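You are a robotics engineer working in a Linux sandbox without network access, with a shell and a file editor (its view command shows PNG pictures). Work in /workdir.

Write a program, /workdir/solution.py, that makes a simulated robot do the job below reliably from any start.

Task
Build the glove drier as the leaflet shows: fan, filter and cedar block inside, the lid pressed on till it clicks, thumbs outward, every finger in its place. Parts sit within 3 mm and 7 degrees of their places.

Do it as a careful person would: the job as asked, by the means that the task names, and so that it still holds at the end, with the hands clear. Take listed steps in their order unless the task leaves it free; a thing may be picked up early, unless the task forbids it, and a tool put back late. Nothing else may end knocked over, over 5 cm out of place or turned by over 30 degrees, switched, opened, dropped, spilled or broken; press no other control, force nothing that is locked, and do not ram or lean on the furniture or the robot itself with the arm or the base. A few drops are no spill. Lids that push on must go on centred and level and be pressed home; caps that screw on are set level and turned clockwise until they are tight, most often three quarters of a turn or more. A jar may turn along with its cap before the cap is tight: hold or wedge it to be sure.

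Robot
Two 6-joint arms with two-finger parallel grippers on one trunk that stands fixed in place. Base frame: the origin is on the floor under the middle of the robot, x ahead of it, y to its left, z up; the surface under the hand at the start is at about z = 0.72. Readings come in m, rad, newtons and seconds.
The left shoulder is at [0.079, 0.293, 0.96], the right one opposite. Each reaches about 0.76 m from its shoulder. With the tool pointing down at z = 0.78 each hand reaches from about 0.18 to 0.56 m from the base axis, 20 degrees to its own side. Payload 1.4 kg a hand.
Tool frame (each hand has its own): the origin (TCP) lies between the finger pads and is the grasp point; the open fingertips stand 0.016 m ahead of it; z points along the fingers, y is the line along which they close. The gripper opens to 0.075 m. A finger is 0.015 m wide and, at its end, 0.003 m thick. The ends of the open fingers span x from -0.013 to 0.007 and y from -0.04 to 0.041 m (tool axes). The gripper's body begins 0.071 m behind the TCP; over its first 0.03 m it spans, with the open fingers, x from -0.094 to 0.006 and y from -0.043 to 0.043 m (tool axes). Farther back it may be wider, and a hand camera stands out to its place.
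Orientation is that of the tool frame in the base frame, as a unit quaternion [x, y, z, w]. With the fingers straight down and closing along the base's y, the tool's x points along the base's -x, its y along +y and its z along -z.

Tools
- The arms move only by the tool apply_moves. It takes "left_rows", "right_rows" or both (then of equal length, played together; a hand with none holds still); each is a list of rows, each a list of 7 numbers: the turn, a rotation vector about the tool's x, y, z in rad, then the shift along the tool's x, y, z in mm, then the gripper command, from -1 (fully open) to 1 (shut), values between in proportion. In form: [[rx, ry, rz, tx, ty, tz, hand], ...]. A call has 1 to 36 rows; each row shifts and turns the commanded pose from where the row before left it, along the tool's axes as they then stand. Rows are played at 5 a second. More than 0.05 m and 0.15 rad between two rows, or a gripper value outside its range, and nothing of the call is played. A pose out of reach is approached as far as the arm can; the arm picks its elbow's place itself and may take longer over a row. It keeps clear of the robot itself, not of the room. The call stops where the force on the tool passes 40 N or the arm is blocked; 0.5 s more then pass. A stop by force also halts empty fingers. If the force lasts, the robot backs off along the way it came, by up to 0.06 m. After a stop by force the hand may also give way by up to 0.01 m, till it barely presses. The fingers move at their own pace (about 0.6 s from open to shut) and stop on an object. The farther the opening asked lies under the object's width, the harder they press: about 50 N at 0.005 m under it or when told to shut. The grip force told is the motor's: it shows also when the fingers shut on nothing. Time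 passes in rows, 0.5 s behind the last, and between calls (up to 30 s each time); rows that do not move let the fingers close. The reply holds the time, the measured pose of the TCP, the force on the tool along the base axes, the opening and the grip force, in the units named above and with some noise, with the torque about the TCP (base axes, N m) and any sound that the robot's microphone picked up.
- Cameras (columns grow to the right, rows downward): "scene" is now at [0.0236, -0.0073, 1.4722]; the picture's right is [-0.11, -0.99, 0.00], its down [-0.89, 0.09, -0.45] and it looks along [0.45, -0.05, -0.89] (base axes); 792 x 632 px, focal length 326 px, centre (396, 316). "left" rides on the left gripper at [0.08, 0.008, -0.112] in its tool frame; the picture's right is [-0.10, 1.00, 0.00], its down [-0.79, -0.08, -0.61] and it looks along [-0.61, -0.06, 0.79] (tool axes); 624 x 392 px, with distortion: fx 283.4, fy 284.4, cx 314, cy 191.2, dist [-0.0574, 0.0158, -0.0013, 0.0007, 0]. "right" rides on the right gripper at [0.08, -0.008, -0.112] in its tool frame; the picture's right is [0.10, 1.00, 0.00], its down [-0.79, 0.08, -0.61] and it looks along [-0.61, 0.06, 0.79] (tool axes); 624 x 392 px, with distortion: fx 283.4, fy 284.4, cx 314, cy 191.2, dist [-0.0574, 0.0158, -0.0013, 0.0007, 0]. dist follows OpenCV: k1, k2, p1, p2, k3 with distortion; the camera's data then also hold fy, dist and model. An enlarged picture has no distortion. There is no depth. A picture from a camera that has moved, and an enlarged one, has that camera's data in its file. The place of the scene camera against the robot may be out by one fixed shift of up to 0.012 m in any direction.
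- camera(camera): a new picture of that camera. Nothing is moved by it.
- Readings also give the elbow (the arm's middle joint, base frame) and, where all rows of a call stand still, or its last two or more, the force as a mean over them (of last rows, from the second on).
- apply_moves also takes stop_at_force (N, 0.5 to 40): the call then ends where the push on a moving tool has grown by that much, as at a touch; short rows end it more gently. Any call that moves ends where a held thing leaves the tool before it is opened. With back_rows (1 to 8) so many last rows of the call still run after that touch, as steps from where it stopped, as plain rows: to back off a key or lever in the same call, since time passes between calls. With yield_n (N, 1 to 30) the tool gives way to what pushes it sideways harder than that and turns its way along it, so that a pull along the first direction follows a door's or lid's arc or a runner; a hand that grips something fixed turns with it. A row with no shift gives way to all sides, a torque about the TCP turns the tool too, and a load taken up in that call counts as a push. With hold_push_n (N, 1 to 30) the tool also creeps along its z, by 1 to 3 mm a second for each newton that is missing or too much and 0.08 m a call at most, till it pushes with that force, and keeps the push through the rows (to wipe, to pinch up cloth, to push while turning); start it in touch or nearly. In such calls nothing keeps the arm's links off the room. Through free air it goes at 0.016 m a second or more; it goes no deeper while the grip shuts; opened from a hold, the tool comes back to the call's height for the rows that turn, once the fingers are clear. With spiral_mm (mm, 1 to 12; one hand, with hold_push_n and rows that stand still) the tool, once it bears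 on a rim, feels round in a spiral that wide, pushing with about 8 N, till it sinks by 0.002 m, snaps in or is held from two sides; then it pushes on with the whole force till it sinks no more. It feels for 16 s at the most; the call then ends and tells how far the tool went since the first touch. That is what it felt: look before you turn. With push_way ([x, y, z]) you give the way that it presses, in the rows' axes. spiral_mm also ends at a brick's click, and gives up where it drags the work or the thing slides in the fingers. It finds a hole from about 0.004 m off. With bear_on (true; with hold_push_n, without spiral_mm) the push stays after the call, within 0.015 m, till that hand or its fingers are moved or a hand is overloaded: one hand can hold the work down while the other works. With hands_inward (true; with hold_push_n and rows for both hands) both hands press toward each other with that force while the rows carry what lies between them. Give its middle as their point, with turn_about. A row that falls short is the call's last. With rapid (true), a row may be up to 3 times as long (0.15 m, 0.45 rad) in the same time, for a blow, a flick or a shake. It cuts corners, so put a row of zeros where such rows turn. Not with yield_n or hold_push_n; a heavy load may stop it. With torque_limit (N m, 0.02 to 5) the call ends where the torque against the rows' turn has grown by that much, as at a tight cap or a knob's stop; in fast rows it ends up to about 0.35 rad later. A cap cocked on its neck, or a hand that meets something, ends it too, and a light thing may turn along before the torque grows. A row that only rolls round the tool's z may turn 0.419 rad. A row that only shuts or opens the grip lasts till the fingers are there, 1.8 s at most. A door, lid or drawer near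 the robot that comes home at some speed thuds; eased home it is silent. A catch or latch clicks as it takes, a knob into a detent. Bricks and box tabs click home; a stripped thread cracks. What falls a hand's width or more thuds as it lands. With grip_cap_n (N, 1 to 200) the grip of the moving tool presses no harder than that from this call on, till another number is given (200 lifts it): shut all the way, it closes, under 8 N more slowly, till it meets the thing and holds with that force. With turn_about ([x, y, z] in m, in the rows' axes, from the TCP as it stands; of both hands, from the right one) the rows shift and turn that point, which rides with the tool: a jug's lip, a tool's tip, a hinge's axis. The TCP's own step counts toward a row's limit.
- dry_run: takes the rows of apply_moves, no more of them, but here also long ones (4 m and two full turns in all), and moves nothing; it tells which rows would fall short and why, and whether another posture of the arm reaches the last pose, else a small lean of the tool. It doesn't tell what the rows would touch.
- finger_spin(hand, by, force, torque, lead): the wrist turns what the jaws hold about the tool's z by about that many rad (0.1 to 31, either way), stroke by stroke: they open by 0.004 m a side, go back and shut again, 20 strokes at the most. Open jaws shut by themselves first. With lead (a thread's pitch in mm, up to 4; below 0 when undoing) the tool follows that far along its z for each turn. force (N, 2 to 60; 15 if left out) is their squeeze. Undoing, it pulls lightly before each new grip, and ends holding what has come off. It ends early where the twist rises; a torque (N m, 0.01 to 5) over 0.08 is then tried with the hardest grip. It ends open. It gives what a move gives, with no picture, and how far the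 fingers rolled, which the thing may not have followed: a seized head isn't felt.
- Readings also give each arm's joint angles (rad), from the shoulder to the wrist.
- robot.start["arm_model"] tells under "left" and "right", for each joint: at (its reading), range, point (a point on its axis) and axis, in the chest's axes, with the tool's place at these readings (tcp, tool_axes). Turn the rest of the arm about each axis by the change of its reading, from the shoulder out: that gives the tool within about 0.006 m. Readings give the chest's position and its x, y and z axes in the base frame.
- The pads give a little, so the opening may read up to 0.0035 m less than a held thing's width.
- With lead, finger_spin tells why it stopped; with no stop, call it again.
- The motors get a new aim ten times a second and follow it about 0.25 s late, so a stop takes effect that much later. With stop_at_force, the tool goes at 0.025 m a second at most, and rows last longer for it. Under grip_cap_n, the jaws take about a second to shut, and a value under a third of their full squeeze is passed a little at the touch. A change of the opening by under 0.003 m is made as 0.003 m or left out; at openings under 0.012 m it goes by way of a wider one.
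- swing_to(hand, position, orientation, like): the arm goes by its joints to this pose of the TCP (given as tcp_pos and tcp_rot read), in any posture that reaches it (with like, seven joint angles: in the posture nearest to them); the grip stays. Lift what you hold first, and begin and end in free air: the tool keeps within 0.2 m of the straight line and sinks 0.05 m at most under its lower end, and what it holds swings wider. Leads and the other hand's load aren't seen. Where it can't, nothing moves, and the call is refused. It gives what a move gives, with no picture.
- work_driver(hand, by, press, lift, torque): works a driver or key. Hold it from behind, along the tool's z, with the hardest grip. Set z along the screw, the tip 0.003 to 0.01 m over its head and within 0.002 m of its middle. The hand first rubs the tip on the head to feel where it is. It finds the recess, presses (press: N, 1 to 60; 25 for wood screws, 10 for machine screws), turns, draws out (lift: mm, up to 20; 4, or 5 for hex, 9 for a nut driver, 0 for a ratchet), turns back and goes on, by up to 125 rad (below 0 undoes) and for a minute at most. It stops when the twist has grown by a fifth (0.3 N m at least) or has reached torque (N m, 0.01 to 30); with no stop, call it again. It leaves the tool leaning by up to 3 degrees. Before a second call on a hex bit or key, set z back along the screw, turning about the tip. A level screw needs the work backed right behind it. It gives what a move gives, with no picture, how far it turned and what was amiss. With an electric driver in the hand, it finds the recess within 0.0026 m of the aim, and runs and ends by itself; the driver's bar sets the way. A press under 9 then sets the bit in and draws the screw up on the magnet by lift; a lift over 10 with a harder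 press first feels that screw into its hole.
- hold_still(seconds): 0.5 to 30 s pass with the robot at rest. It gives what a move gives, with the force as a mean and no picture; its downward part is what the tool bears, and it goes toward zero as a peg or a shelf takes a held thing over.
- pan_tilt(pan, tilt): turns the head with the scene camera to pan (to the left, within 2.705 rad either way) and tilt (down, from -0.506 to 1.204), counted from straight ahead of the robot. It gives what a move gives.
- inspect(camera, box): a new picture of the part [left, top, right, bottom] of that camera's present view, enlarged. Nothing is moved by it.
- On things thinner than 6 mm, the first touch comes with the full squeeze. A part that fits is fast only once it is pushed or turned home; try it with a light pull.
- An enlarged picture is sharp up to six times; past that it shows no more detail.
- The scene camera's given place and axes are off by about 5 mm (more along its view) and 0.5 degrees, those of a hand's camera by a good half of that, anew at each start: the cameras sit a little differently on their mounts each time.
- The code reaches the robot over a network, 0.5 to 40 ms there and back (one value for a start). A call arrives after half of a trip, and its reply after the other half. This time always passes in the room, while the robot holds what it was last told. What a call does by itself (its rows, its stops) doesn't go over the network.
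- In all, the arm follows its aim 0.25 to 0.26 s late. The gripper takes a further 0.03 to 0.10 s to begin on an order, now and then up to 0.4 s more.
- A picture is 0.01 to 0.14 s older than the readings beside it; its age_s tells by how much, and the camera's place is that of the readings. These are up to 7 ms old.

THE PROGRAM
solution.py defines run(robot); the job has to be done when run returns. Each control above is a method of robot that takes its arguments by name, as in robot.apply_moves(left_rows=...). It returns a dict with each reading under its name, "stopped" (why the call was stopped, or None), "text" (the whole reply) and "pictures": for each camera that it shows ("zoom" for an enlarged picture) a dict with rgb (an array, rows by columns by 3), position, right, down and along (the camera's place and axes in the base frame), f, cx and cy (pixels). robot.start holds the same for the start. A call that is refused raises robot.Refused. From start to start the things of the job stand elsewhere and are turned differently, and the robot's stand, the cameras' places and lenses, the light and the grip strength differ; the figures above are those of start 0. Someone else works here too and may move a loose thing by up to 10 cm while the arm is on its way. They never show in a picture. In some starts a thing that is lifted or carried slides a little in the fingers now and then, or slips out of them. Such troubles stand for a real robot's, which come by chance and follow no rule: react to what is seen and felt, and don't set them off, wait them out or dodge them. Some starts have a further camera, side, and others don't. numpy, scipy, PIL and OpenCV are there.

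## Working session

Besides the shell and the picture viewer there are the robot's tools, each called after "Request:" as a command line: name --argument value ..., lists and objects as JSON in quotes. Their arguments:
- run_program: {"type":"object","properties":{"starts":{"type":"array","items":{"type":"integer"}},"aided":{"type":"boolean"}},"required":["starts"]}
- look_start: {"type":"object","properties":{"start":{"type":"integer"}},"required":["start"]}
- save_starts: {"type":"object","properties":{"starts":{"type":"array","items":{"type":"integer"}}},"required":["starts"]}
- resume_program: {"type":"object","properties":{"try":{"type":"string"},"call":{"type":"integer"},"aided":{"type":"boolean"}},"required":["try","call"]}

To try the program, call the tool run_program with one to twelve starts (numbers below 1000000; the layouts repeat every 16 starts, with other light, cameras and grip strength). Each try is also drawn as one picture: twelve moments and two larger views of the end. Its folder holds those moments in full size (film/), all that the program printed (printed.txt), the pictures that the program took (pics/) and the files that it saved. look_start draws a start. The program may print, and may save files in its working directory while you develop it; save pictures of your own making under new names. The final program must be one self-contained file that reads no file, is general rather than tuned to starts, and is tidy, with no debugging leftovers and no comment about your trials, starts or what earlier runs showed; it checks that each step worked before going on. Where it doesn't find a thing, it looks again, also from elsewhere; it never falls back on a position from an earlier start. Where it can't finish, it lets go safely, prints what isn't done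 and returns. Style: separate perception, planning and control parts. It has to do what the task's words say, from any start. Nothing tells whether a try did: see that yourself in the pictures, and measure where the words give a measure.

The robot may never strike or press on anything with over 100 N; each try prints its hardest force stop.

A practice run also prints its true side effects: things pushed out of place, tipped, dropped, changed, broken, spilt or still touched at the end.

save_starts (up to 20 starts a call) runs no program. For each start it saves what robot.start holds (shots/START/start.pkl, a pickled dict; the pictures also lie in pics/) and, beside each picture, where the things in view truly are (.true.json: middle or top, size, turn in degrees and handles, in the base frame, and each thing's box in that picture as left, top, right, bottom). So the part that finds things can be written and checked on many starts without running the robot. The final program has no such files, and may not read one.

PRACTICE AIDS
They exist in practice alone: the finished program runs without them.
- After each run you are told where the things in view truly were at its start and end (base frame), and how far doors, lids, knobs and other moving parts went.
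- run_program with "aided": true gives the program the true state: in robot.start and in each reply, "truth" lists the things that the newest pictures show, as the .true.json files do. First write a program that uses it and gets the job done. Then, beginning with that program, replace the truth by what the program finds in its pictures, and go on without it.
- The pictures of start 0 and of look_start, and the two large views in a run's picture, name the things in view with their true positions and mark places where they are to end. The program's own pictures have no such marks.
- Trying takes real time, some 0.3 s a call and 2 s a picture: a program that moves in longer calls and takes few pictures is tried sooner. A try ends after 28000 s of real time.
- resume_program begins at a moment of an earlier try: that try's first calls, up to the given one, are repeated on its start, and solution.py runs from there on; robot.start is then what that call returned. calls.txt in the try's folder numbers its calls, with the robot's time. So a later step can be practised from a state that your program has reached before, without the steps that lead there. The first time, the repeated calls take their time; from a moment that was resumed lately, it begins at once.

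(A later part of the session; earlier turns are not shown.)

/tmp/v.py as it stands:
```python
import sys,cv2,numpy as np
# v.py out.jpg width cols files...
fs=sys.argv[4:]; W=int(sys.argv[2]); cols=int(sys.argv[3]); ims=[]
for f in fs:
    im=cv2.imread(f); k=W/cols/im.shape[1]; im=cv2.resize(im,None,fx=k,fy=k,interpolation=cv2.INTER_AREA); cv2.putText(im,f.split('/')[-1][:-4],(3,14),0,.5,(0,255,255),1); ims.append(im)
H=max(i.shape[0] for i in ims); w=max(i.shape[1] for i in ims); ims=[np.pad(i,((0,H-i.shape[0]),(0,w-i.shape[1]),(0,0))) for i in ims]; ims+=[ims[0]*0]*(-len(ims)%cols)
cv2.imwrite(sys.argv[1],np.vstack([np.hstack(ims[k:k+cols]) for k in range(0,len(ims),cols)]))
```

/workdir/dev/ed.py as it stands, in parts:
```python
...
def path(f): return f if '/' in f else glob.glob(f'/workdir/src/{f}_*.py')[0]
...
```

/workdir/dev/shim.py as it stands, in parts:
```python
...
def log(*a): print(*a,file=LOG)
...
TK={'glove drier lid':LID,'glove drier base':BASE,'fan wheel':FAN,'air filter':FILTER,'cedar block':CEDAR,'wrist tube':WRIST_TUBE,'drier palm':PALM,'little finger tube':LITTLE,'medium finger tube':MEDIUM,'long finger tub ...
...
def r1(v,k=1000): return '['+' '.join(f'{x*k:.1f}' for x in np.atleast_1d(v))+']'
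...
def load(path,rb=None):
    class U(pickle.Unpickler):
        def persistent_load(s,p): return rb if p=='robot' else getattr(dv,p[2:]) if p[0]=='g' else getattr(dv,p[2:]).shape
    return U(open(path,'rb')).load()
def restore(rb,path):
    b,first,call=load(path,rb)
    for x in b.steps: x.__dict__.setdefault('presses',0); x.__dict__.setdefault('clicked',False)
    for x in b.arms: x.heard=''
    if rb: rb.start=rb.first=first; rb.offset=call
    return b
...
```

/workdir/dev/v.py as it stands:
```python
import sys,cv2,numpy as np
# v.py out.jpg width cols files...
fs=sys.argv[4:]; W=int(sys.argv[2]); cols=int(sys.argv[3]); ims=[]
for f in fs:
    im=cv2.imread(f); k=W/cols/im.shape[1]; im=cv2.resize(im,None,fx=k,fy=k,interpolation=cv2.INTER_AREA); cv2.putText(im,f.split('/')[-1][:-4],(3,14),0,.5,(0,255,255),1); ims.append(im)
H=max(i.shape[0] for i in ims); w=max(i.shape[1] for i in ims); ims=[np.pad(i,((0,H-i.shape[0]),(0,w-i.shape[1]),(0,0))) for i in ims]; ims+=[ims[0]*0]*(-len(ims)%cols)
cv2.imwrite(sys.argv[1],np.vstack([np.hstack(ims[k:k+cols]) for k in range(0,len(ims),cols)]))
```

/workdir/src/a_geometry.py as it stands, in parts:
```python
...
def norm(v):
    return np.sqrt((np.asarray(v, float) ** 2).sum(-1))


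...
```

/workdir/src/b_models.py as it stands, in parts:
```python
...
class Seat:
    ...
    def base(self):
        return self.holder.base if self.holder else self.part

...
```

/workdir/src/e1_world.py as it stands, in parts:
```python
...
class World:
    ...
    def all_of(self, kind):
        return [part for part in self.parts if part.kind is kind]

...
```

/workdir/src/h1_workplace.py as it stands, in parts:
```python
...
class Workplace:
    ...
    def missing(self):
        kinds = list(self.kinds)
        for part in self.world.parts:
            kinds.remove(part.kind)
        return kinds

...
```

Request:
run_program --starts '[33,35,37,38,39,40,41,42,43,44,45,47]' --aided true

```text
start 33: the program ran to its end; ended at 63 s after 40 calls; force stops 0; side effects: none; picture: runs/028_start33/film.png
truly, at the start (base frame, m): glove drier base middle [0.42, -0.1, 0.752], turned -90.0 degrees; fan wheel middle [0.369, 0.139, 0.741], turned -14.0 degrees; air filter middle [0.428, -0.499, 0.744], turned 171.0 degrees; cedar block middle [0.182, -0.364, 0.738], turned 98.0 degrees; wrist tube middle [0.231, 0.227, 0.758], turned 166.0 degrees; drier palm middle [0.247, 0.33, 0.768], turned -173.0 degrees; little finger tube middle [0.546, 0.207, 0.745], turned 111.0 degrees; medium finger tube middle [0.217, 0.175, 0.761], turned 180.0 degrees; long finger tube middle [0.475, 0.095, 0.766], turned -90.0 degrees; medium finger tube middle [0.51, 0.171, 0.761], turned -155.0 degrees; thumb tube middle [0.295, 0.182, 0.753], turned -61.0 degrees; wrist tube middle [0.375, -0.291, 0.758], turned 162.0 degrees; drier palm middle [0.375, -0.414, 0.768], turned -90.0 degrees; little finger tube middle [0.368, -0.508, 0.754], turned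 3.0 degrees; medium finger tube middle [0.514, 0.006, 0.761], turned -121.0 degrees; long finger tube middle [0.475, -0.495, 0.766], turned -90.0 degrees
truly, at the end (base frame, m): glove drier base middle [0.42, -0.1, 0.752], turned -90.0 degrees; fan wheel middle [0.369, 0.139, 0.741], turned -14.0 degrees; air filter middle [0.428, -0.499, 0.744], turned 171.0 degrees; cedar block middle [0.182, -0.364, 0.738], turned 98.0 degrees; wrist tube middle [0.231, 0.227, 0.758], turned 166.0 degrees; drier palm middle [0.247, 0.33, 0.768], turned -173.0 degrees; little finger tube middle [0.546, 0.207, 0.745], turned 111.0 degrees; medium finger tube middle [0.217, 0.175, 0.761], turned 180.0 degrees; long finger tube middle [0.475, 0.095, 0.766], turned -90.0 degrees; medium finger tube middle [0.51, 0.171, 0.761], turned -155.0 degrees; thumb tube middle [0.295, 0.182, 0.753], turned -61.0 degrees; wrist tube middle [0.375, -0.291, 0.758], turned 162.0 degrees; drier palm middle [0.375, -0.414, 0.768], turned -90.0 degrees; little finger tube middle [0.368, -0.508, 0.754], turned 3.0 degrees; medium finger tube middle [0.514, 0.006, 0.761], turned -121.0 degrees; long finger tube middle [0.475, -0.495, 0.766], turned -90.0 degrees

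start 35: the program ran to its end; ended at 112 s after 60 calls; force stops 0; side effects: none; picture: runs/028_start35/film.png
truly, at the start (base frame, m): glove drier base middle [0.47, 0.0, 0.752], turned -90.0 degrees; fan wheel middle [0.567, 0.437, 0.741], turned 135.0 degrees; air filter middle [0.279, -0.465, 0.73], turned 90.0 degrees; cedar block middle [0.288, -0.333, 0.741], turned -96.0 degrees; wrist tube middle [0.365, 0.201, 0.758], turned 174.0 degrees; drier palm middle [0.411, 0.509, 0.734], turned -12.0 degrees; little finger tube middle [0.491, 0.318, 0.754], turned 95.0 degrees; medium finger tube middle [0.413, 0.206, 0.761], turned -78.0 degrees; long finger tube middle [0.525, 0.195, 0.766], turned -90.0 degrees; medium finger tube middle [0.61, 0.069, 0.752], turned 95.0 degrees; thumb tube middle [0.246, 0.289, 0.753], turned -86.0 degrees; wrist tube middle [0.45, -0.278, 0.758], turned -50.0 degrees; drier palm middle [0.463, -0.438, 0.768], turned -173.0 degrees; little finger tube middle [0.416, -0.175, 0.754], turned -1.0 degrees; medium finger tube middle [0.487, -0.16, 0.761], turned -178.0 degrees; long finger tube middle [0.525, -0.395, 0.766], turned -90.0 degrees
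truly, at the end (base frame, m): glove drier base middle [0.47, 0.0, 0.752], turned -90.0 degrees; fan wheel middle [0.567, 0.437, 0.741], turned 135.0 degrees; air filter middle [0.279, -0.465, 0.73], turned 90.0 degrees; cedar block middle [0.288, -0.333, 0.741], turned -96.0 degrees; wrist tube middle [0.365, 0.201, 0.758], turned 174.0 degrees; drier palm middle [0.411, 0.509, 0.734], turned -12.0 degrees; little finger tube middle [0.491, 0.318, 0.754], turned 95.0 degrees; medium finger tube middle [0.413, 0.206, 0.761], turned -78.0 degrees; long finger tube middle [0.525, 0.195, 0.766], turned -90.0 degrees; medium finger tube middle [0.61, 0.069, 0.752], turned 95.0 degrees; thumb tube middle [0.246, 0.289, 0.753], turned -86.0 degrees; wrist tube middle [0.45, -0.278, 0.758], turned -50.0 degrees; drier palm middle [0.463, -0.438, 0.768], turned -173.0 degrees; little finger tube middle [0.416, -0.175, 0.754], turned -1.0 degrees; medium finger tube middle [0.487, -0.16, 0.761], turned -178.0 degrees; long finger tube middle [0.525, -0.395, 0.766], turned -90.0 degrees

start 37: the program ran to its end; ended at 72 s after 42 calls; force stops 0; side effects: none; picture: runs/028_start37/film.png
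truly, at the start (base frame, m): glove drier base middle [0.42, 0.05, 0.752], turned -90.0 degrees; fan wheel middle [0.23, 0.422, 0.741], turned -32.0 degrees; air filter middle [0.258, -0.137, 0.744], turned -123.0 degrees; cedar block middle [0.182, -0.262, 0.738], turned -82.0 degrees; wrist tube middle [0.291, 0.315, 0.758], turned -79.0 degrees; drier palm middle [0.361, 0.391, 0.769], turned -82.0 degrees; little finger tube middle [0.521, 0.218, 0.754], turned -113.0 degrees; medium finger tube middle [0.294, 0.417, 0.761], turned -165.0 degrees; long finger tube middle [0.475, 0.245, 0.766], turned -90.0 degrees; medium finger tube middle [0.555, 0.259, 0.752], turned -90.0 degrees; thumb tube middle [0.514, 0.444, 0.753], turned -15.0 degrees; wrist tube middle [0.317, -0.206, 0.758], turned -168.0 degrees; drier palm middle [0.375, -0.364, 0.768], turned -97.0 degrees; little finger tube middle [0.455, -0.398, 0.745], turned 168.0 degrees; medium finger tube middle [0.517, 0.097, 0.761], turned 52.0 degrees; long finger tube middle [0.475, -0.345, 0.766], turned -90.0 degrees
truly, at the end (base frame, m): glove drier base middle [0.42, 0.05, 0.752], turned -90.0 degrees; fan wheel middle [0.23, 0.422, 0.741], turned -32.0 degrees; air filter middle [0.258, -0.137, 0.744], turned -123.0 degrees; cedar block middle [0.182, -0.262, 0.738], turned -82.0 degrees; wrist tube middle [0.291, 0.315, 0.758], turned -79.0 degrees; drier palm middle [0.361, 0.391, 0.769], turned -82.0 degrees; little finger tube middle [0.521, 0.218, 0.754], turned -113.0 degrees; medium finger tube middle [0.294, 0.417, 0.761], turned -165.0 degrees; long finger tube middle [0.475, 0.245, 0.766], turned -90.0 degrees; medium finger tube middle [0.555, 0.259, 0.752], turned -90.0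 degrees; thumb tube middle [0.514, 0.444, 0.753], turned -15.0 degrees; wrist tube middle [0.317, -0.206, 0.758], turned -168.0 degrees; drier palm middle [0.375, -0.364, 0.768], turned -97.0 degrees; little finger tube middle [0.455, -0.398, 0.745], turned 168.0 degrees; medium finger tube middle [0.517, 0.097, 0.761], turned 52.0 degrees; long finger tube middle [0.475, -0.345, 0.766], turned -90.0 degrees

start 38: the program ran to its end; ended at 79 s after 42 calls; force stops 0; side effects: none; picture: runs/028_start38/film.png
truly, at the start (base frame, m): glove drier base middle [0.47, 0.0, 0.752], turned -90.0 degrees; fan wheel middle [0.427, 0.251, 0.741], turned 8.0 degrees; air filter middle [0.364, -0.265, 0.744], turned -165.0 degrees; cedar block middle [0.435, -0.21, 0.741], turned -66.0 degrees; wrist tube middle [0.285, 0.429, 0.758], turned 44.0 degrees; drier palm middle [0.576, 0.417, 0.768], turned -120.0 degrees; little finger tube middle [0.568, 0.086, 0.754], turned 113.0 degrees; medium finger tube middle [0.388, 0.417, 0.761], turned 174.0 degrees; long finger tube middle [0.525, 0.195, 0.766], turned -90.0 degrees; medium finger tube middle [0.493, 0.225, 0.761], turned 163.0 degrees; thumb tube middle [0.362, 0.223, 0.753], turned 31.0 degrees; wrist tube middle [0.287, -0.218, 0.758], turned -109.0 degrees; drier palm middle [0.289, -0.432, 0.768], turned 149.0 degrees; little finger tube middle [0.307, -0.163, 0.754], turned 180.0 degrees; medium finger tube middle [0.485, -0.258, 0.761], turned -128.0 degrees; long finger tube middle [0.525, -0.395, 0.766], turned -90.0 degrees
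truly, at the end (base frame, m): glove drier base middle [0.47, 0.0, 0.752], turned -90.0 degrees; fan wheel middle [0.427, 0.251, 0.741], turned 8.0 degrees; air filter middle [0.364, -0.265, 0.744], turned -165.0 degrees; cedar block middle [0.435, -0.21, 0.741], turned -66.0 degrees; wrist tube middle [0.285, 0.429, 0.758], turned 44.0 degrees; drier palm middle [0.576, 0.417, 0.768], turned -120.0 degrees; little finger tube middle [0.568, 0.086, 0.754], turned 113.0 degrees; medium finger tube middle [0.388, 0.417, 0.761], turned 174.0 degrees; long finger tube middle [0.525, 0.195, 0.766], turned -90.0 degrees; medium finger tube middle [0.493, 0.225, 0.761], turned 163.0 degrees; thumb tube middle [0.362, 0.223, 0.753], turned 31.0 degrees; wrist tube middle [0.287, -0.218, 0.758], turned -109.0 degrees; drier palm middle [0.289, -0.432, 0.768], turned 149.0 degrees; little finger tube middle [0.307, -0.163, 0.754], turned 180.0 degrees; medium finger tube middle [0.485, -0.258, 0.761], turned -128.0 degrees; long finger tube middle [0.525, -0.395, 0.766], turned -90.0 degrees

start 39: the program ran to its end; ended at 108 s after 57 calls; force stops 0; side effects: none; picture: runs/028_start39/film.png
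truly, at the start (base frame, m): glove drier base middle [0.47, 0.0, 0.752], turned -90.0 degrees; fan wheel middle [0.267, 0.395, 0.741], turned -172.0 degrees; air filter middle [0.309, -0.416, 0.744], turned -112.0 degrees; cedar block middle [0.439, -0.2, 0.741], turned -168.0 degrees; wrist tube middle [0.388, 0.275, 0.758], turned 151.0 degrees; drier palm middle [0.451, 0.407, 0.768], turned -87.0 degrees; little finger tube middle [0.588, 0.03, 0.745], turned 150.0 degrees; medium finger tube middle [0.388, 0.473, 0.728], turned -176.0 degrees; long finger tube middle [0.525, 0.195, 0.766], turned -90.0 degrees; medium finger tube middle [0.466, 0.234, 0.761], turned -76.0 degrees; thumb tube middle [0.212, 0.291, 0.729], turned 86.0 degrees; wrist tube middle [0.255, -0.352, 0.758], turned 69.0 degrees; drier palm middle [0.423, -0.437, 0.768], turned -88.0 degrees; little finger tube middle [0.353, -0.339, 0.754], turned -169.0 degrees; medium finger tube middle [0.611, -0.008, 0.737], turned -82.0 degrees; long finger tube middle [0.525, -0.395, 0.766], turned -90.0 degrees
truly, at the end (base frame, m): glove drier base middle [0.47, 0.0, 0.752], turned -90.0 degrees; fan wheel middle [0.267, 0.395, 0.741], turned -172.0 degrees; air filter middle [0.309, -0.416, 0.744], turned -112.0 degrees; cedar block middle [0.439, -0.2, 0.741], turned -168.0 degrees; wrist tube middle [0.388, 0.275, 0.758], turned 151.0 degrees; drier palm middle [0.451, 0.407, 0.768], turned -87.0 degrees; little finger tube middle [0.588, 0.03, 0.745], turned 150.0 degrees; medium finger tube middle [0.388, 0.473, 0.728], turned -176.0 degrees; long finger tube middle [0.525, 0.195, 0.766], turned -90.0 degrees; medium finger tube middle [0.466, 0.234, 0.761], turned -76.0 degrees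; thumb tube middle [0.212, 0.291, 0.729], turned 86.0 degrees; wrist tube middle [0.255, -0.352, 0.758], turned 69.0 degrees; drier palm middle [0.423, -0.437, 0.768], turned -88.0 degrees; little finger tube middle [0.353, -0.339, 0.754], turned -169.0 degrees; medium finger tube middle [0.611, -0.008, 0.737], turned -82.0 degrees; long finger tube middle [0.525, -0.395, 0.766], turned -90.0 degrees

start 40: the program ran to its end; ended at 63 s after 40 calls; force stops 0; side effects: none; picture: runs/028_start40/film.png
truly, at the start (base frame, m): glove drier base middle [0.426, -0.034, 0.752], turned -89.0 degrees; fan wheel middle [0.248, 0.216, 0.741], turned -115.0 degrees; air filter middle [0.334, -0.24, 0.744], turned 180.0 degrees; cedar block middle [0.237, -0.44, 0.741], turned -27.0 degrees; wrist tube middle [0.393, 0.394, 0.758], turned 121.0 degrees; drier palm middle [0.329, 0.336, 0.768], turned -89.0 degrees; little finger tube middle [0.47, 0.198, 0.754], turned 76.0 degrees; medium finger tube middle [0.257, 0.316, 0.761], turned -98.0 degrees; long finger tube middle [0.478, 0.162, 0.766], turned -89.0 degrees; thumb tube middle [0.383, 0.17, 0.753], turned 149.0 degrees; wrist tube middle [0.244, -0.286, 0.758], turned -156.0 degrees; drier palm middle [0.386, -0.264, 0.768], turned -105.0 degrees; little finger tube middle [0.343, -0.445, 0.754], turned -106.0 degrees; medium finger tube middle [0.629, -0.357, 0.752], turned -118.0 degrees; long finger tube middle [0.488, -0.428, 0.766], turned -89.0 degrees; medium finger tube middle [0.523, -0.347, 0.761], turned -172.0 degrees
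truly, at the end (base frame, m): glove drier base middle [0.426, -0.034, 0.752], turned -89.0 degrees; fan wheel middle [0.248, 0.216, 0.741], turned -115.0 degrees; air filter middle [0.334, -0.24, 0.744], turned 180.0 degrees; cedar block middle [0.237, -0.44, 0.741], turned -27.0 degrees; wrist tube middle [0.393, 0.394, 0.758], turned 121.0 degrees; drier palm middle [0.329, 0.336, 0.768], turned -89.0 degrees; little finger tube middle [0.47, 0.198, 0.754], turned 76.0 degrees; medium finger tube middle [0.257, 0.316, 0.761], turned -98.0 degrees; long finger tube middle [0.478, 0.162, 0.766], turned -89.0 degrees; medium finger tube middle [0.523, 0.236, 0.761], turned -158.0 degrees; thumb tube middle [0.383, 0.17, 0.753], turned 149.0 degrees; wrist tube middle [0.244, -0.286, 0.758], turned -156.0 degrees; drier palm middle [0.386, -0.264, 0.768], turned -105.0 degrees; little finger tube middle [0.343, -0.445, 0.754], turned -106.0 degrees; medium finger tube middle [0.629, -0.357, 0.752], turned -118.0 degrees; long finger tube middle [0.488, -0.428, 0.766], turned -89.0 degrees

start 41: the program ran to its end; ended at 115 s after 60 calls; force stops 0; side effects: none; picture: runs/028_start41/film.png
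truly, at the start (base frame, m): glove drier base middle [0.42, -0.05, 0.752], turned -90.0 degrees; fan wheel middle [0.22, 0.23, 0.741], turned -4.0 degrees; air filter middle [0.23, -0.277, 0.744], turned -67.0 degrees; cedar block middle [0.425, -0.399, 0.741], turned 55.0 degrees; wrist tube middle [0.386, 0.137, 0.758], turned -147.0 degrees; drier palm middle [0.377, 0.375, 0.768], turned 110.0 degrees; little finger tube middle [0.556, 0.249, 0.727], turned 88.0 degrees; medium finger tube middle [0.508, 0.312, 0.761], turned 137.0 degrees; long finger tube middle [0.475, 0.145, 0.766], turned -90.0 degrees; medium finger tube middle [0.523, 0.123, 0.761], turned -20.0 degrees; thumb tube middle [0.232, 0.332, 0.753], turned -62.0 degrees; wrist tube middle [0.322, -0.298, 0.758], turned 83.0 degrees; drier palm middle [0.389, -0.218, 0.768], turned 0.0 degrees; little finger tube middle [0.277, -0.219, 0.754], turned -66.0 degrees; medium finger tube middle [0.546, -0.06, 0.752], turned 52.0 degrees; long finger tube middle [0.475, -0.445, 0.766], turned -90.0 degrees
truly, at the end (base frame, m): glove drier base middle [0.42, -0.05, 0.752], turned -90.0 degrees; fan wheel middle [0.22, 0.23, 0.741], turned -4.0 degrees; air filter middle [0.23, -0.277, 0.744], turned -67.0 degrees; cedar block middle [0.425, -0.399, 0.741], turned 55.0 degrees; wrist tube middle [0.386, 0.137, 0.758], turned -147.0 degrees; drier palm middle [0.377, 0.375, 0.768], turned 110.0 degrees; little finger tube middle [0.556, 0.249, 0.727], turned 88.0 degrees; medium finger tube middle [0.508, 0.312, 0.761], turned 137.0 degrees; long finger tube middle [0.475, 0.145, 0.766], turned -90.0 degrees; medium finger tube middle [0.523, 0.123, 0.761], turned -20.0 degrees; thumb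 tube middle [0.232, 0.332, 0.753], turned -62.0 degrees; wrist tube middle [0.322, -0.298, 0.758], turned 83.0 degrees; drier palm middle [0.389, -0.218, 0.768], turned 0.0 degrees; little finger tube middle [0.277, -0.219, 0.754], turned -66.0 degrees; medium finger tube middle [0.546, -0.06, 0.752], turned 52.0 degrees; long finger tube middle [0.475, -0.445, 0.766], turned -90.0 degrees

start 42: the program ran to its end; ended at 102 s after 63 calls; force stops 0; side effects: none; picture: runs/028_start42/film.png
truly, at the start (base frame, m): glove drier base middle [0.42, -0.05, 0.752], turned -90.0 degrees; fan wheel middle [0.313, 0.237, 0.741], turned 85.0 degrees; air filter middle [0.201, -0.356, 0.744], turned -9.0 degrees; cedar block middle [0.366, -0.496, 0.74], turned 136.0 degrees; wrist tube middle [0.195, 0.28, 0.758], turned -19.0 degrees; drier palm middle [0.505, 0.447, 0.734], turned 9.0 degrees; little finger tube middle [0.555, 0.238, 0.727], turned 90.0 degrees; medium finger tube middle [0.317, 0.141, 0.761], turned 98.0 degrees; long finger tube middle [0.475, 0.145, 0.766], turned -90.0 degrees; medium finger tube middle [0.51, 0.131, 0.761], turned -83.0 degrees; thumb tube middle [0.51, 0.346, 0.753], turned 108.0 degrees; wrist tube middle [0.299, -0.229, 0.758], turned -61.0 degrees; drier palm middle [0.33, -0.352, 0.768], turned -90.0 degrees; little finger tube middle [0.252, -0.397, 0.754], turned 173.0 degrees; medium finger tube middle [0.504, -0.124, 0.761], turned -122.0 degrees; long finger tube middle [0.475, -0.445, 0.766], turned -90.0 degrees
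truly, at the end (base frame, m): glove drier base middle [0.42, -0.05, 0.752], turned -90.0 degrees; fan wheel middle [0.313, 0.237, 0.741], turned 85.0 degrees; air filter middle [0.201, -0.356, 0.744], turned -9.0 degrees; cedar block middle [0.366, -0.496, 0.74], turned 136.0 degrees; wrist tube middle [0.195, 0.28, 0.758], turned -19.0 degrees; drier palm middle [0.505, 0.447, 0.734], turned 9.0 degrees; little finger tube middle [0.555, 0.238, 0.727], turned 90.0 degrees; medium finger tube middle [0.317, 0.141, 0.761], turned 98.0 degrees; long finger tube middle [0.475, 0.145, 0.766], turned -90.0 degrees; medium finger tube middle [0.51, 0.131, 0.761], turned -83.0 degrees; thumb tube middle [0.51, 0.346, 0.753], turned 108.0 degrees; drier palm middle [0.33, -0.352, 0.768], turned -90.0 degrees; little finger tube middle [0.252, -0.397, 0.754], turned 173.0 degrees; medium finger tube middle [0.504, -0.124, 0.761], turned -122.0 degrees; long finger tube middle [0.475, -0.445, 0.766], turned -90.0 degrees; medium finger tube middle [0.558, -0.009, 0.752], turned 125.0 degrees

start 43: the program ran to its end; ended at 93 s after 54 calls; force stops 0; side effects: none; picture: runs/028_start43/film.png
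truly, at the start (base frame, m): glove drier base middle [0.47, 0.0, 0.752], turned -90.0 degrees; fan wheel middle [0.592, 0.406, 0.738], turned 166.0 degrees; air filter middle [0.27, -0.335, 0.744], turned -19.0 degrees; cedar block middle [0.286, -0.447, 0.739], turned -81.0 degrees; wrist tube middle [0.521, 0.401, 0.758], turned -100.0 degrees; drier palm middle [0.413, 0.219, 0.768], turned 146.0 degrees; little finger tube middle [0.607, 0.226, 0.728], turned -94.0 degrees; medium finger tube middle [0.408, 0.311, 0.761], turned -79.0 degrees; long finger tube middle [0.525, 0.195, 0.766], turned -90.0 degrees; medium finger tube middle [0.6, 0.161, 0.752], turned -122.0 degrees; thumb tube middle [0.457, 0.332, 0.753], turned 59.0 degrees; wrist tube middle [0.375, -0.285, 0.758], turned 69.0 degrees; drier palm middle [0.457, -0.356, 0.768], turned -79.0 degrees; little finger tube middle [0.354, -0.339, 0.754], turned 53.0 degrees; medium finger tube middle [0.565, -0.044, 0.761], turned 148.0 degrees; long finger tube middle [0.525, -0.395, 0.766], turned -90.0 degrees
truly, at the end (base frame, m): glove drier base middle [0.47, 0.0, 0.752], turned -90.0 degrees; fan wheel middle [0.592, 0.406, 0.738], turned 166.0 degrees; air filter middle [0.27, -0.335, 0.744], turned -19.0 degrees; cedar block middle [0.286, -0.447, 0.739], turned -81.0 degrees; wrist tube middle [0.521, 0.401, 0.758], turned -100.0 degrees; drier palm middle [0.413, 0.219, 0.768], turned 146.0 degrees; little finger tube middle [0.607, 0.226, 0.728], turned -94.0 degrees; medium finger tube middle [0.408, 0.311, 0.761], turned -79.0 degrees; long finger tube middle [0.525, 0.195, 0.766], turned -90.0 degrees; medium finger tube middle [0.6, 0.161, 0.752], turned -122.0 degrees;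 thumb tube middle [0.457, 0.332, 0.753], turned 59.0 degrees; wrist tube middle [0.375, -0.285, 0.758], turned 69.0 degrees; drier palm middle [0.457, -0.356, 0.768], turned -79.0 degrees; little finger tube middle [0.354, -0.339, 0.754], turned 53.0 degrees; medium finger tube middle [0.565, -0.044, 0.761], turned 148.0 degrees; long finger tube middle [0.525, -0.395, 0.766], turned -90.0 degrees

start 44: the program ran to its end; ended at 99 s after 51 calls; force stops 0; side effects: none; picture: runs/028_start44/film.png
truly, at the start (base frame, m): glove drier base middle [0.47, -0.05, 0.752], turned -90.0 degrees; fan wheel middle [0.266, 0.231, 0.741], turned -159.0 degrees; air filter middle [0.355, -0.431, 0.744], turned -45.0 degrees; cedar block middle [0.27, -0.338, 0.741], turned -100.0 degrees; wrist tube middle [0.374, 0.411, 0.754], turned 106.0 degrees; drier palm middle [0.44, 0.194, 0.768], turned -105.0 degrees; little finger tube middle [0.505, 0.113, 0.754], turned 59.0 degrees; medium finger tube middle [0.456, 0.352, 0.761], turned 26.0 degrees; long finger tube middle [0.525, 0.145, 0.766], turned -90.0 degrees; medium finger tube middle [0.558, 0.254, 0.761], turned 36.0 degrees; thumb tube middle [0.256, 0.321, 0.753], turned -172.0 degrees; wrist tube middle [0.348, -0.346, 0.758], turned 120.0 degrees; drier palm middle [0.62, -0.413, 0.734], turned -92.0 degrees; little finger tube middle [0.39, -0.257, 0.754], turned 132.0 degrees; medium finger tube middle [0.59, -0.03, 0.752], turned -90.0 degrees; long finger tube middle [0.525, -0.445, 0.766], turned -90.0 degrees
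truly, at the end (base frame, m): glove drier base middle [0.47, -0.05, 0.752], turned -90.0 degrees; fan wheel middle [0.266, 0.231, 0.741], turned -159.0 degrees; air filter middle [0.355, -0.431, 0.744], turned -45.0 degrees; cedar block middle [0.27, -0.338, 0.741], turned -100.0 degrees; wrist tube middle [0.374, 0.411, 0.754], turned 106.0 degrees; drier palm middle [0.44, 0.194, 0.768], turned -105.0 degrees; little finger tube middle [0.505, 0.113, 0.754], turned 59.0 degrees; medium finger tube middle [0.456, 0.352, 0.761], turned 26.0 degrees; long finger tube middle [0.525, 0.145, 0.766], turned -90.0 degrees; medium finger tube middle [0.558, 0.254, 0.761], turned 36.0 degrees; thumb tube middle [0.256, 0.321, 0.753], turned -172.0 degrees; wrist tube middle [0.348, -0.346, 0.758], turned 120.0 degrees; drier palm middle [0.62, -0.413, 0.734], turned -92.0 degrees; little finger tube middle [0.39, -0.257, 0.754], turned 132.0 degrees; medium finger tube middle [0.59, -0.03, 0.752], turned -90.0 degrees; long finger tube middle [0.525, -0.445, 0.766], turned -90.0 degrees

start 45: the program ran to its end; ended at 103 s after 63 calls; force stops 0; side effects: none; picture: runs/028_start45/film.png
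truly, at the start (base frame, m): glove drier base middle [0.42, 0.0, 0.752], turned -90.0 degrees; fan wheel middle [0.236, 0.378, 0.741], turned -72.0 degrees; air filter middle [0.412, -0.434, 0.744], turned 136.0 degrees; cedar block middle [0.308, -0.417, 0.741], turned -116.0 degrees; wrist tube middle [0.555, 0.391, 0.754], turned 140.0 degrees; drier palm middle [0.392, 0.22, 0.768], turned -51.0 degrees; little finger tube middle [0.567, 0.169, 0.745], turned -104.0 degrees; medium finger tube middle [0.221, 0.282, 0.761], turned 112.0 degrees; long finger tube middle [0.475, 0.195, 0.766], turned -90.0 degrees; medium finger tube middle [0.505, 0.046, 0.761], turned -18.0 degrees; thumb tube middle [0.418, 0.434, 0.753], turned -127.0 degrees; wrist tube middle [0.322, -0.223, 0.758], turned -62.0 degrees; drier palm middle [0.213, -0.473, 0.759], turned -128.0 degrees; little finger tube middle [0.522, -0.436, 0.754], turned -169.0 degrees; medium finger tube middle [0.511, -0.055, 0.761], turned -70.0 degrees; long finger tube middle [0.475, -0.395, 0.766], turned -90.0 degrees
truly, at the end (base frame, m): glove drier base middle [0.42, 0.0, 0.752], turned -90.0 degrees; fan wheel middle [0.236, 0.378, 0.741], turned -72.0 degrees; air filter middle [0.412, -0.434, 0.744], turned 136.0 degrees; cedar block middle [0.308, -0.417, 0.741], turned -116.0 degrees; wrist tube middle [0.555, 0.391, 0.754], turned 140.0 degrees; drier palm middle [0.392, 0.22, 0.768], turned -51.0 degrees; little finger tube middle [0.567, 0.169, 0.745], turned -104.0 degrees; medium finger tube middle [0.221, 0.282, 0.761], turned 112.0 degrees; long finger tube middle [0.475, 0.195, 0.766], turned -90.0 degrees; medium finger tube middle [0.505, 0.046, 0.761], turned -18.0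 degrees; thumb tube middle [0.418, 0.434, 0.753], turned -127.0 degrees; wrist tube middle [0.322, -0.223, 0.758], turned -62.0 degrees; drier palm middle [0.213, -0.473, 0.759], turned -128.0 degrees; little finger tube middle [0.522, -0.436, 0.754], turned -169.0 degrees; medium finger tube middle [0.511, -0.055, 0.761], turned -70.0 degrees; long finger tube middle [0.475, -0.395, 0.766], turned -90.0 degrees

start 47: the program ran to its end; ended at 123 s after 60 calls; force stops 0; side effects: none; picture: runs/028_start47/film.png
truly, at the start (base frame, m): glove drier base middle [0.47, 0.0, 0.752], turned -90.0 degrees; fan wheel middle [0.365, 0.413, 0.741], turned 20.0 degrees; air filter middle [0.369, -0.163, 0.744], turned 95.0 degrees; cedar block middle [0.31, -0.202, 0.741], turned 4.0 degrees; wrist tube middle [0.313, 0.288, 0.758], turned -6.0 degrees; drier palm middle [0.407, 0.219, 0.768], turned -110.0 degrees; little finger tube middle [0.594, 0.145, 0.745], turned -123.0 degrees; medium finger tube middle [0.263, 0.333, 0.761], turned -67.0 degrees; long finger tube middle [0.525, 0.195, 0.766], turned -90.0 degrees; medium finger tube middle [0.611, 0.233, 0.732], turned 73.0 degrees; thumb tube middle [0.607, 0.381, 0.729], turned 83.0 degrees; wrist tube middle [0.439, -0.414, 0.758], turned -65.0 degrees; drier palm middle [0.562, -0.496, 0.734], turned -173.0 degrees; little finger tube middle [0.324, -0.413, 0.754], turned -103.0 degrees; long finger tube middle [0.525, -0.395, 0.766], turned -90.0 degrees; medium finger tube middle [0.59, -0.177, 0.752], turned -21.0 degrees
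truly, at the end (base frame, m): glove drier base middle [0.47, 0.0, 0.752], turned -90.0 degrees; fan wheel middle [0.365, 0.413, 0.741], turned 20.0 degrees; air filter middle [0.369, -0.163, 0.744], turned 95.0 degrees; cedar block middle [0.31, -0.202, 0.741], turned 4.0 degrees; wrist tube middle [0.313, 0.288, 0.758], turned -6.0 degrees; drier palm middle [0.407, 0.219, 0.768], turned -110.0 degrees; little finger tube middle [0.594, 0.145, 0.745], turned -123.0 degrees; medium finger tube middle [0.263, 0.333, 0.761], turned -67.0 degrees; long finger tube middle [0.525, 0.195, 0.766], turned -90.0 degrees; medium finger tube middle [0.611, 0.233, 0.732], turned 73.0 degrees; thumb tube middle [0.607, 0.381, 0.729], turned 83.0 degrees; wrist tube middle [0.439, -0.414, 0.758], turned -65.0 degrees; drier palm middle [0.562, -0.496, 0.734], turned -173.0 degrees; little finger tube middle [0.324, -0.413, 0.754], turned -103.0 degrees; medium finger tube middle [0.624, -0.301, 0.752], turned 89.0 degrees; long finger tube middle [0.525, -0.395, 0.766], turned -90.0 degrees
```

```bash
cd /workdir
cat > dev/w1.py <<'E'
import sys; sys.path.insert(0,'/workdir/dev')
from shim import *
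for d in sorted(glob.glob(f'/workdir/runs/{sys.argv[1]}_start*')):
    b=restore(None,d+'/ck_0.pkl'); w=b.world; L=pickle.load(open(d+'/log.pkl','rb'))
    tr=[t for t in L[0][2]['truth']]; base=w.all_of(BASE)[0]; off=base.middle-tr[0]['centre']; off[2]=0
    txt=open(d+'/log.txt').read()
    print(d[-2:],'closer',txt.count('  closer'),'lost',txt.count('->\n'),'missing',[k.name for k in b.place.missing()],'doubt',[p.name for p in w.parts if p.doubtful],[l[:60] for l in txt.split('\n') if l[:2]=='!!'][:3])
    for t in tr:
        c=w.all_of(TK[t['name']]); p=min(c,key=lambda p:norm(p.middle-off-t['centre'])) if c else None
        if p is None: continue
        e=p.middle-off-t['centre']; tilt=np.arccos(p.T[2,2])/DEG
        if norm(e)>.003 or abs(tilt-t.get('tilt',0))>3: print('    ',p.name,r1(t['centre']),'err',r1(e),'tilt',round(tilt),t.get('tilt'),round(p.merit,2))
E
python dev/w1.py 028; grep -h "closer.*->$" runs/028_start*/log.txt | wc -l;  grep -B1 "closer.*->$" runs/028_start*/log.txt | cut -c15-90
```

```text
33 closer 1 lost 0 missing [] doubt [] []
35 closer 7 lost 0 missing [] doubt [] []
     fan [567.0 437.0 741.0] err [-5.1 1.2 -0.0] tilt 0 0 0.86
     filter [279.0 -465.0 730.0] err [5.8 -3.3 -0.5] tilt 94 95 0.71
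     cedar block [288.0 -333.0 741.0] err [4.4 -2.7 0.0] tilt 0 0 1.0
     palm [411.0 509.0 734.0] err [-6.0 -0.4 -0.1] tilt 89 90 0.64
     wrist tube [450.0 -278.0 758.0] err [4.5 0.0 -0.0] tilt 0 0 0.77
     palm [463.0 -438.0 768.0] err [5.9 -1.1 -0.1] tilt 0 0 0.91
     little finger [416.0 -175.0 754.0] err [3.4 -1.1 -0.0] tilt 0 0 0.92
     medium finger [487.0 -160.0 761.0] err [3.3 -0.2 -0.0] tilt 0 0 0.99
     long finger [525.0 -395.0 766.0] err [6.3 -0.4 0.5] tilt 0 0 0.99
37 closer 2 lost 0 missing [] doubt [] []
38 closer 2 lost 0 missing [] doubt [] []
39 closer 5 lost 0 missing [] doubt [] []
     fan [267.0 395.0 741.0] err [3.4 2.2 0.0] tilt 0 0 0.81
     filter [309.0 -416.0 744.0] err [-3.3 1.3 -0.0] tilt 0 0 0.93
     palm [451.0 407.0 768.0] err [3.3 0.0 -0.0] tilt 0 0 0.83
     medium finger [388.0 473.0 728.0] err [3.6 0.7 -0.0] tilt 90 90 0.75
     thumb [212.0 291.0 729.0] err [2.3 2.1 -0.0] tilt 90 90 0.75
     palm [423.0 -437.0 768.0] err [-3.7 -0.3 -0.0] tilt 0 0 0.88
40 closer 1 lost 0 missing [] doubt [] []
41 closer 6 lost 0 missing [] doubt [] []
     medium finger [523.0 123.0 761.0] err [-1.4 -0.4 1.1] tilt 4 0 0.78
42 closer 7 lost 0 missing [] doubt ['thumb'] []
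43 closer 6 lost 1 missing [] doubt ['fan'] []
     fan [592.0 406.0 738.0] err [3.7 -1.4 -1.7] tilt 14 14 0.56
     wrist tube [521.0 401.0 758.0] err [3.7 0.3 -2.3] tilt 1 0 0.64
     little finger [607.0 226.0 728.0] err [2.2 -2.1 -0.8] tilt 89 90 0.73
     medium finger [408.0 311.0 761.0] err [3.5 1.0 -0.0] tilt 0 0 1.0
     thumb [457.0 332.0 753.0] err [3.3 1.0 -0.0] tilt 0 0 0.89
44 closer 6 lost 0 missing [] doubt ['thumb'] []
45 closer 4 lost 0 missing [] doubt ['palm'] ['!! t=91 no closer look: the right arm was stopped: stopped i', '!! t=93 no closer look: the right arm was stopped: stopped i']
     palm [213.0 -473.0 759.0] err [-6.1 -1.3 2.3] tilt 5 28 0.35
47 closer 6 lost 0 missing [] doubt ['thumb'] []
1
43/log.txt-   [13] tool 2.6/0.3 ag 0.82
43/log.txt:  closer [601.4 402.1 736.1] fan ->
```

```bash
cd /workdir; grep -hE "closer|!!" runs/028_start{45,43,42,44,47}/log.txt | grep -E "thumb|palm|fan|!!" | cut -c1-200; for s in 42 44 47 43 45; do echo $s $(awk '/^   \[/{n=$1} /closer.*(thumb|fan|palm) ->/{print n,$5}' runs/028_start$s/log.txt); done
```

```text
  closer [417.8 434.6 753.0] thumb -> thumb 0.92 [416.5 433.6 753.0] tilt 0 e-t[-1.5 -0.4 0.0] y-127.0 t0
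!! t=91 no closer look: the right arm was stopped: stopped in row 3 (right hand): the arm was blocked (forearm on something outside); the commanded pose is now the measured one
!! t=93 no closer look: the right arm was stopped: stopped in row 6 (right hand): the arm was blocked; the commanded pose is now the measured one
  closer [598.5 400.4 739.6] fan -> fan? 0.56 [601.4 402.1 736.1] tilt 15 e-t[9.4 -3.9 -1.9] y166.0 t14
  closer [601.4 402.1 736.1] fan ->
  closer [607.9 385.1 735.0] None -> fan? 0.56 [601.4 400.5 736.3] tilt 14 e-t[9.4 -5.5 -1.7] y166.0 t14
  closer [553.4 -372.1 729.0] thumb -> thumb? 0.57 [555.3 -373.0 728.0] tilt 87 
  closer [504.2 445.8 734.0] palm -> palm 0.70 [504.5 446.9 734.0] tilt 90 e-t[-0.5 -0.1 -0.0] y9.0 t90
  closer [555.3 -373.0 728.0] thumb -> thumb? 0.41 [550.3 -372.4 728.9] tilt 90 
  closer [611.1 -91.1 729.0] thumb -> thumb? 0.60 [616.2 -91.7 728.9] tilt 90 
  closer [618.5 -423.9 734.0] palm -> palm 0.73 [619.8 -424.3 734.0] tilt 90 e-t[-0.2 -11.3 -0.0] y-92.0 t90
  closer [616.2 -91.7 728.9] thumb -> thumb? 0.45 [616.4 -91.5 727.9] tilt 89 
  closer [604.4 363.6 729.0] thumb -> thumb? 0.50 [605.7 364.1 728.9] tilt 90 e-t[-1.3 -16.9 -0.1] y83.0 t90
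  closer [558.9 -513.2 734.0] palm -> palm 0.66 [559.0 -513.1 734.0] tilt 90 e-t[-3.0 -17.1 0.0] y-173.0 t90
  closer [605.7 364.1 728.9] thumb -> thumb? 0.55 [604.6 364.8 728.9] tilt 90 e-t[-2.4 -16.2 -0.1] y83.0 t90
42 [10] thumb [12] palm [14] thumb
44 [9] thumb [10] palm [13] thumb
47 [9] thumb [13] palm [14] thumb
43 [12] fan [13] fan
45 [9] thumb
```

```bash
cd /workdir; ls runs/028_start45/ov; python dev/v.py /tmp/a.jpg 1560 3 runs/028_start42/ov/{010c,014c}.jpg runs/028_start47/ov/009c.jpg runs/028_start43/ov/{012c,013c}.jpg runs/028_start45/pics/000_scene.png; python - <<'E'
import pickle
L=pickle.load(open('/workdir/runs/028_start45/log.pkl','rb'))
for n,k,r in L[-16:]:
    if n in('apply_moves','swing_to'): print(n,len(k.get('right_rows',[])),r.get('right_tcp_pos'),r.get('right_joint angles'),r.get('right_wrist_force'),r.get('right_elbow'),(r.get('stopped') or '')[:30])
E
```

```text
001.jpg
002.jpg
003.jpg
004.jpg
005.jpg
006.jpg
007.jpg
008.jpg
009.jpg
009c.jpg
009c.pkl
010.jpg
010c.jpg
010c.pkl
011.jpg
011c.jpg
011c.pkl
012.jpg
012c.jpg
012c.pkl
apply_moves 36 [0.2005, -0.4253, 0.9864] [-1.058, -0.086, 0.0, 1.953, 1.435, 1.361, 0.654] [3.6, 0.9, 0.1] [0.0588, -0.2978, 1.2228] 
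apply_moves 19 [0.1993, -0.4219, 0.9882] [-1.077, -0.099, 0.0, 1.965, 1.447, 1.346, 0.705] [0.2, 0.3, -0.4] [0.0569, -0.2949, 1.2227] stopped in row 3 (right hand):
swing_to 0 [0.1993, -0.4217, 0.9883] [-1.077, -0.099, 0.0, 1.965, 1.447, 1.346, 0.705] [-0.5, -0.3, -0.1] [0.057, -0.2941, 1.223] 
apply_moves 19 [0.2, -0.424, 0.9906] [-1.159, -0.138, 0.0, 2.007, 1.447, 1.292, 0.894] [-0.3, 0.0, 0.0] [0.0531, -0.2849, 1.2221] stopped in row 6 (right hand):
swing_to 0 [0.1999, -0.4238, 0.9907] [-1.159, -0.138, 0.0, 2.007, 1.449, 1.292, 0.892] [0.4, -0.5, 0.3] [0.0531, -0.285, 1.2211] 
apply_moves 23 [0.2825, -0.3829, 1.0548] [-0.304, -0.099, 0.0, 1.604, 1.452, 1.567, -0.302] [-2.7, 1.0, -1.3] [0.0541, -0.298, 1.223] 
apply_moves 0 [0.2828, -0.3829, 1.0551] [-0.302, -0.099, 0.0, 1.602, 1.452, 1.569, -0.304] [-2.7, 0.5, -2.0] [0.0541, -0.298, 1.223] 
```

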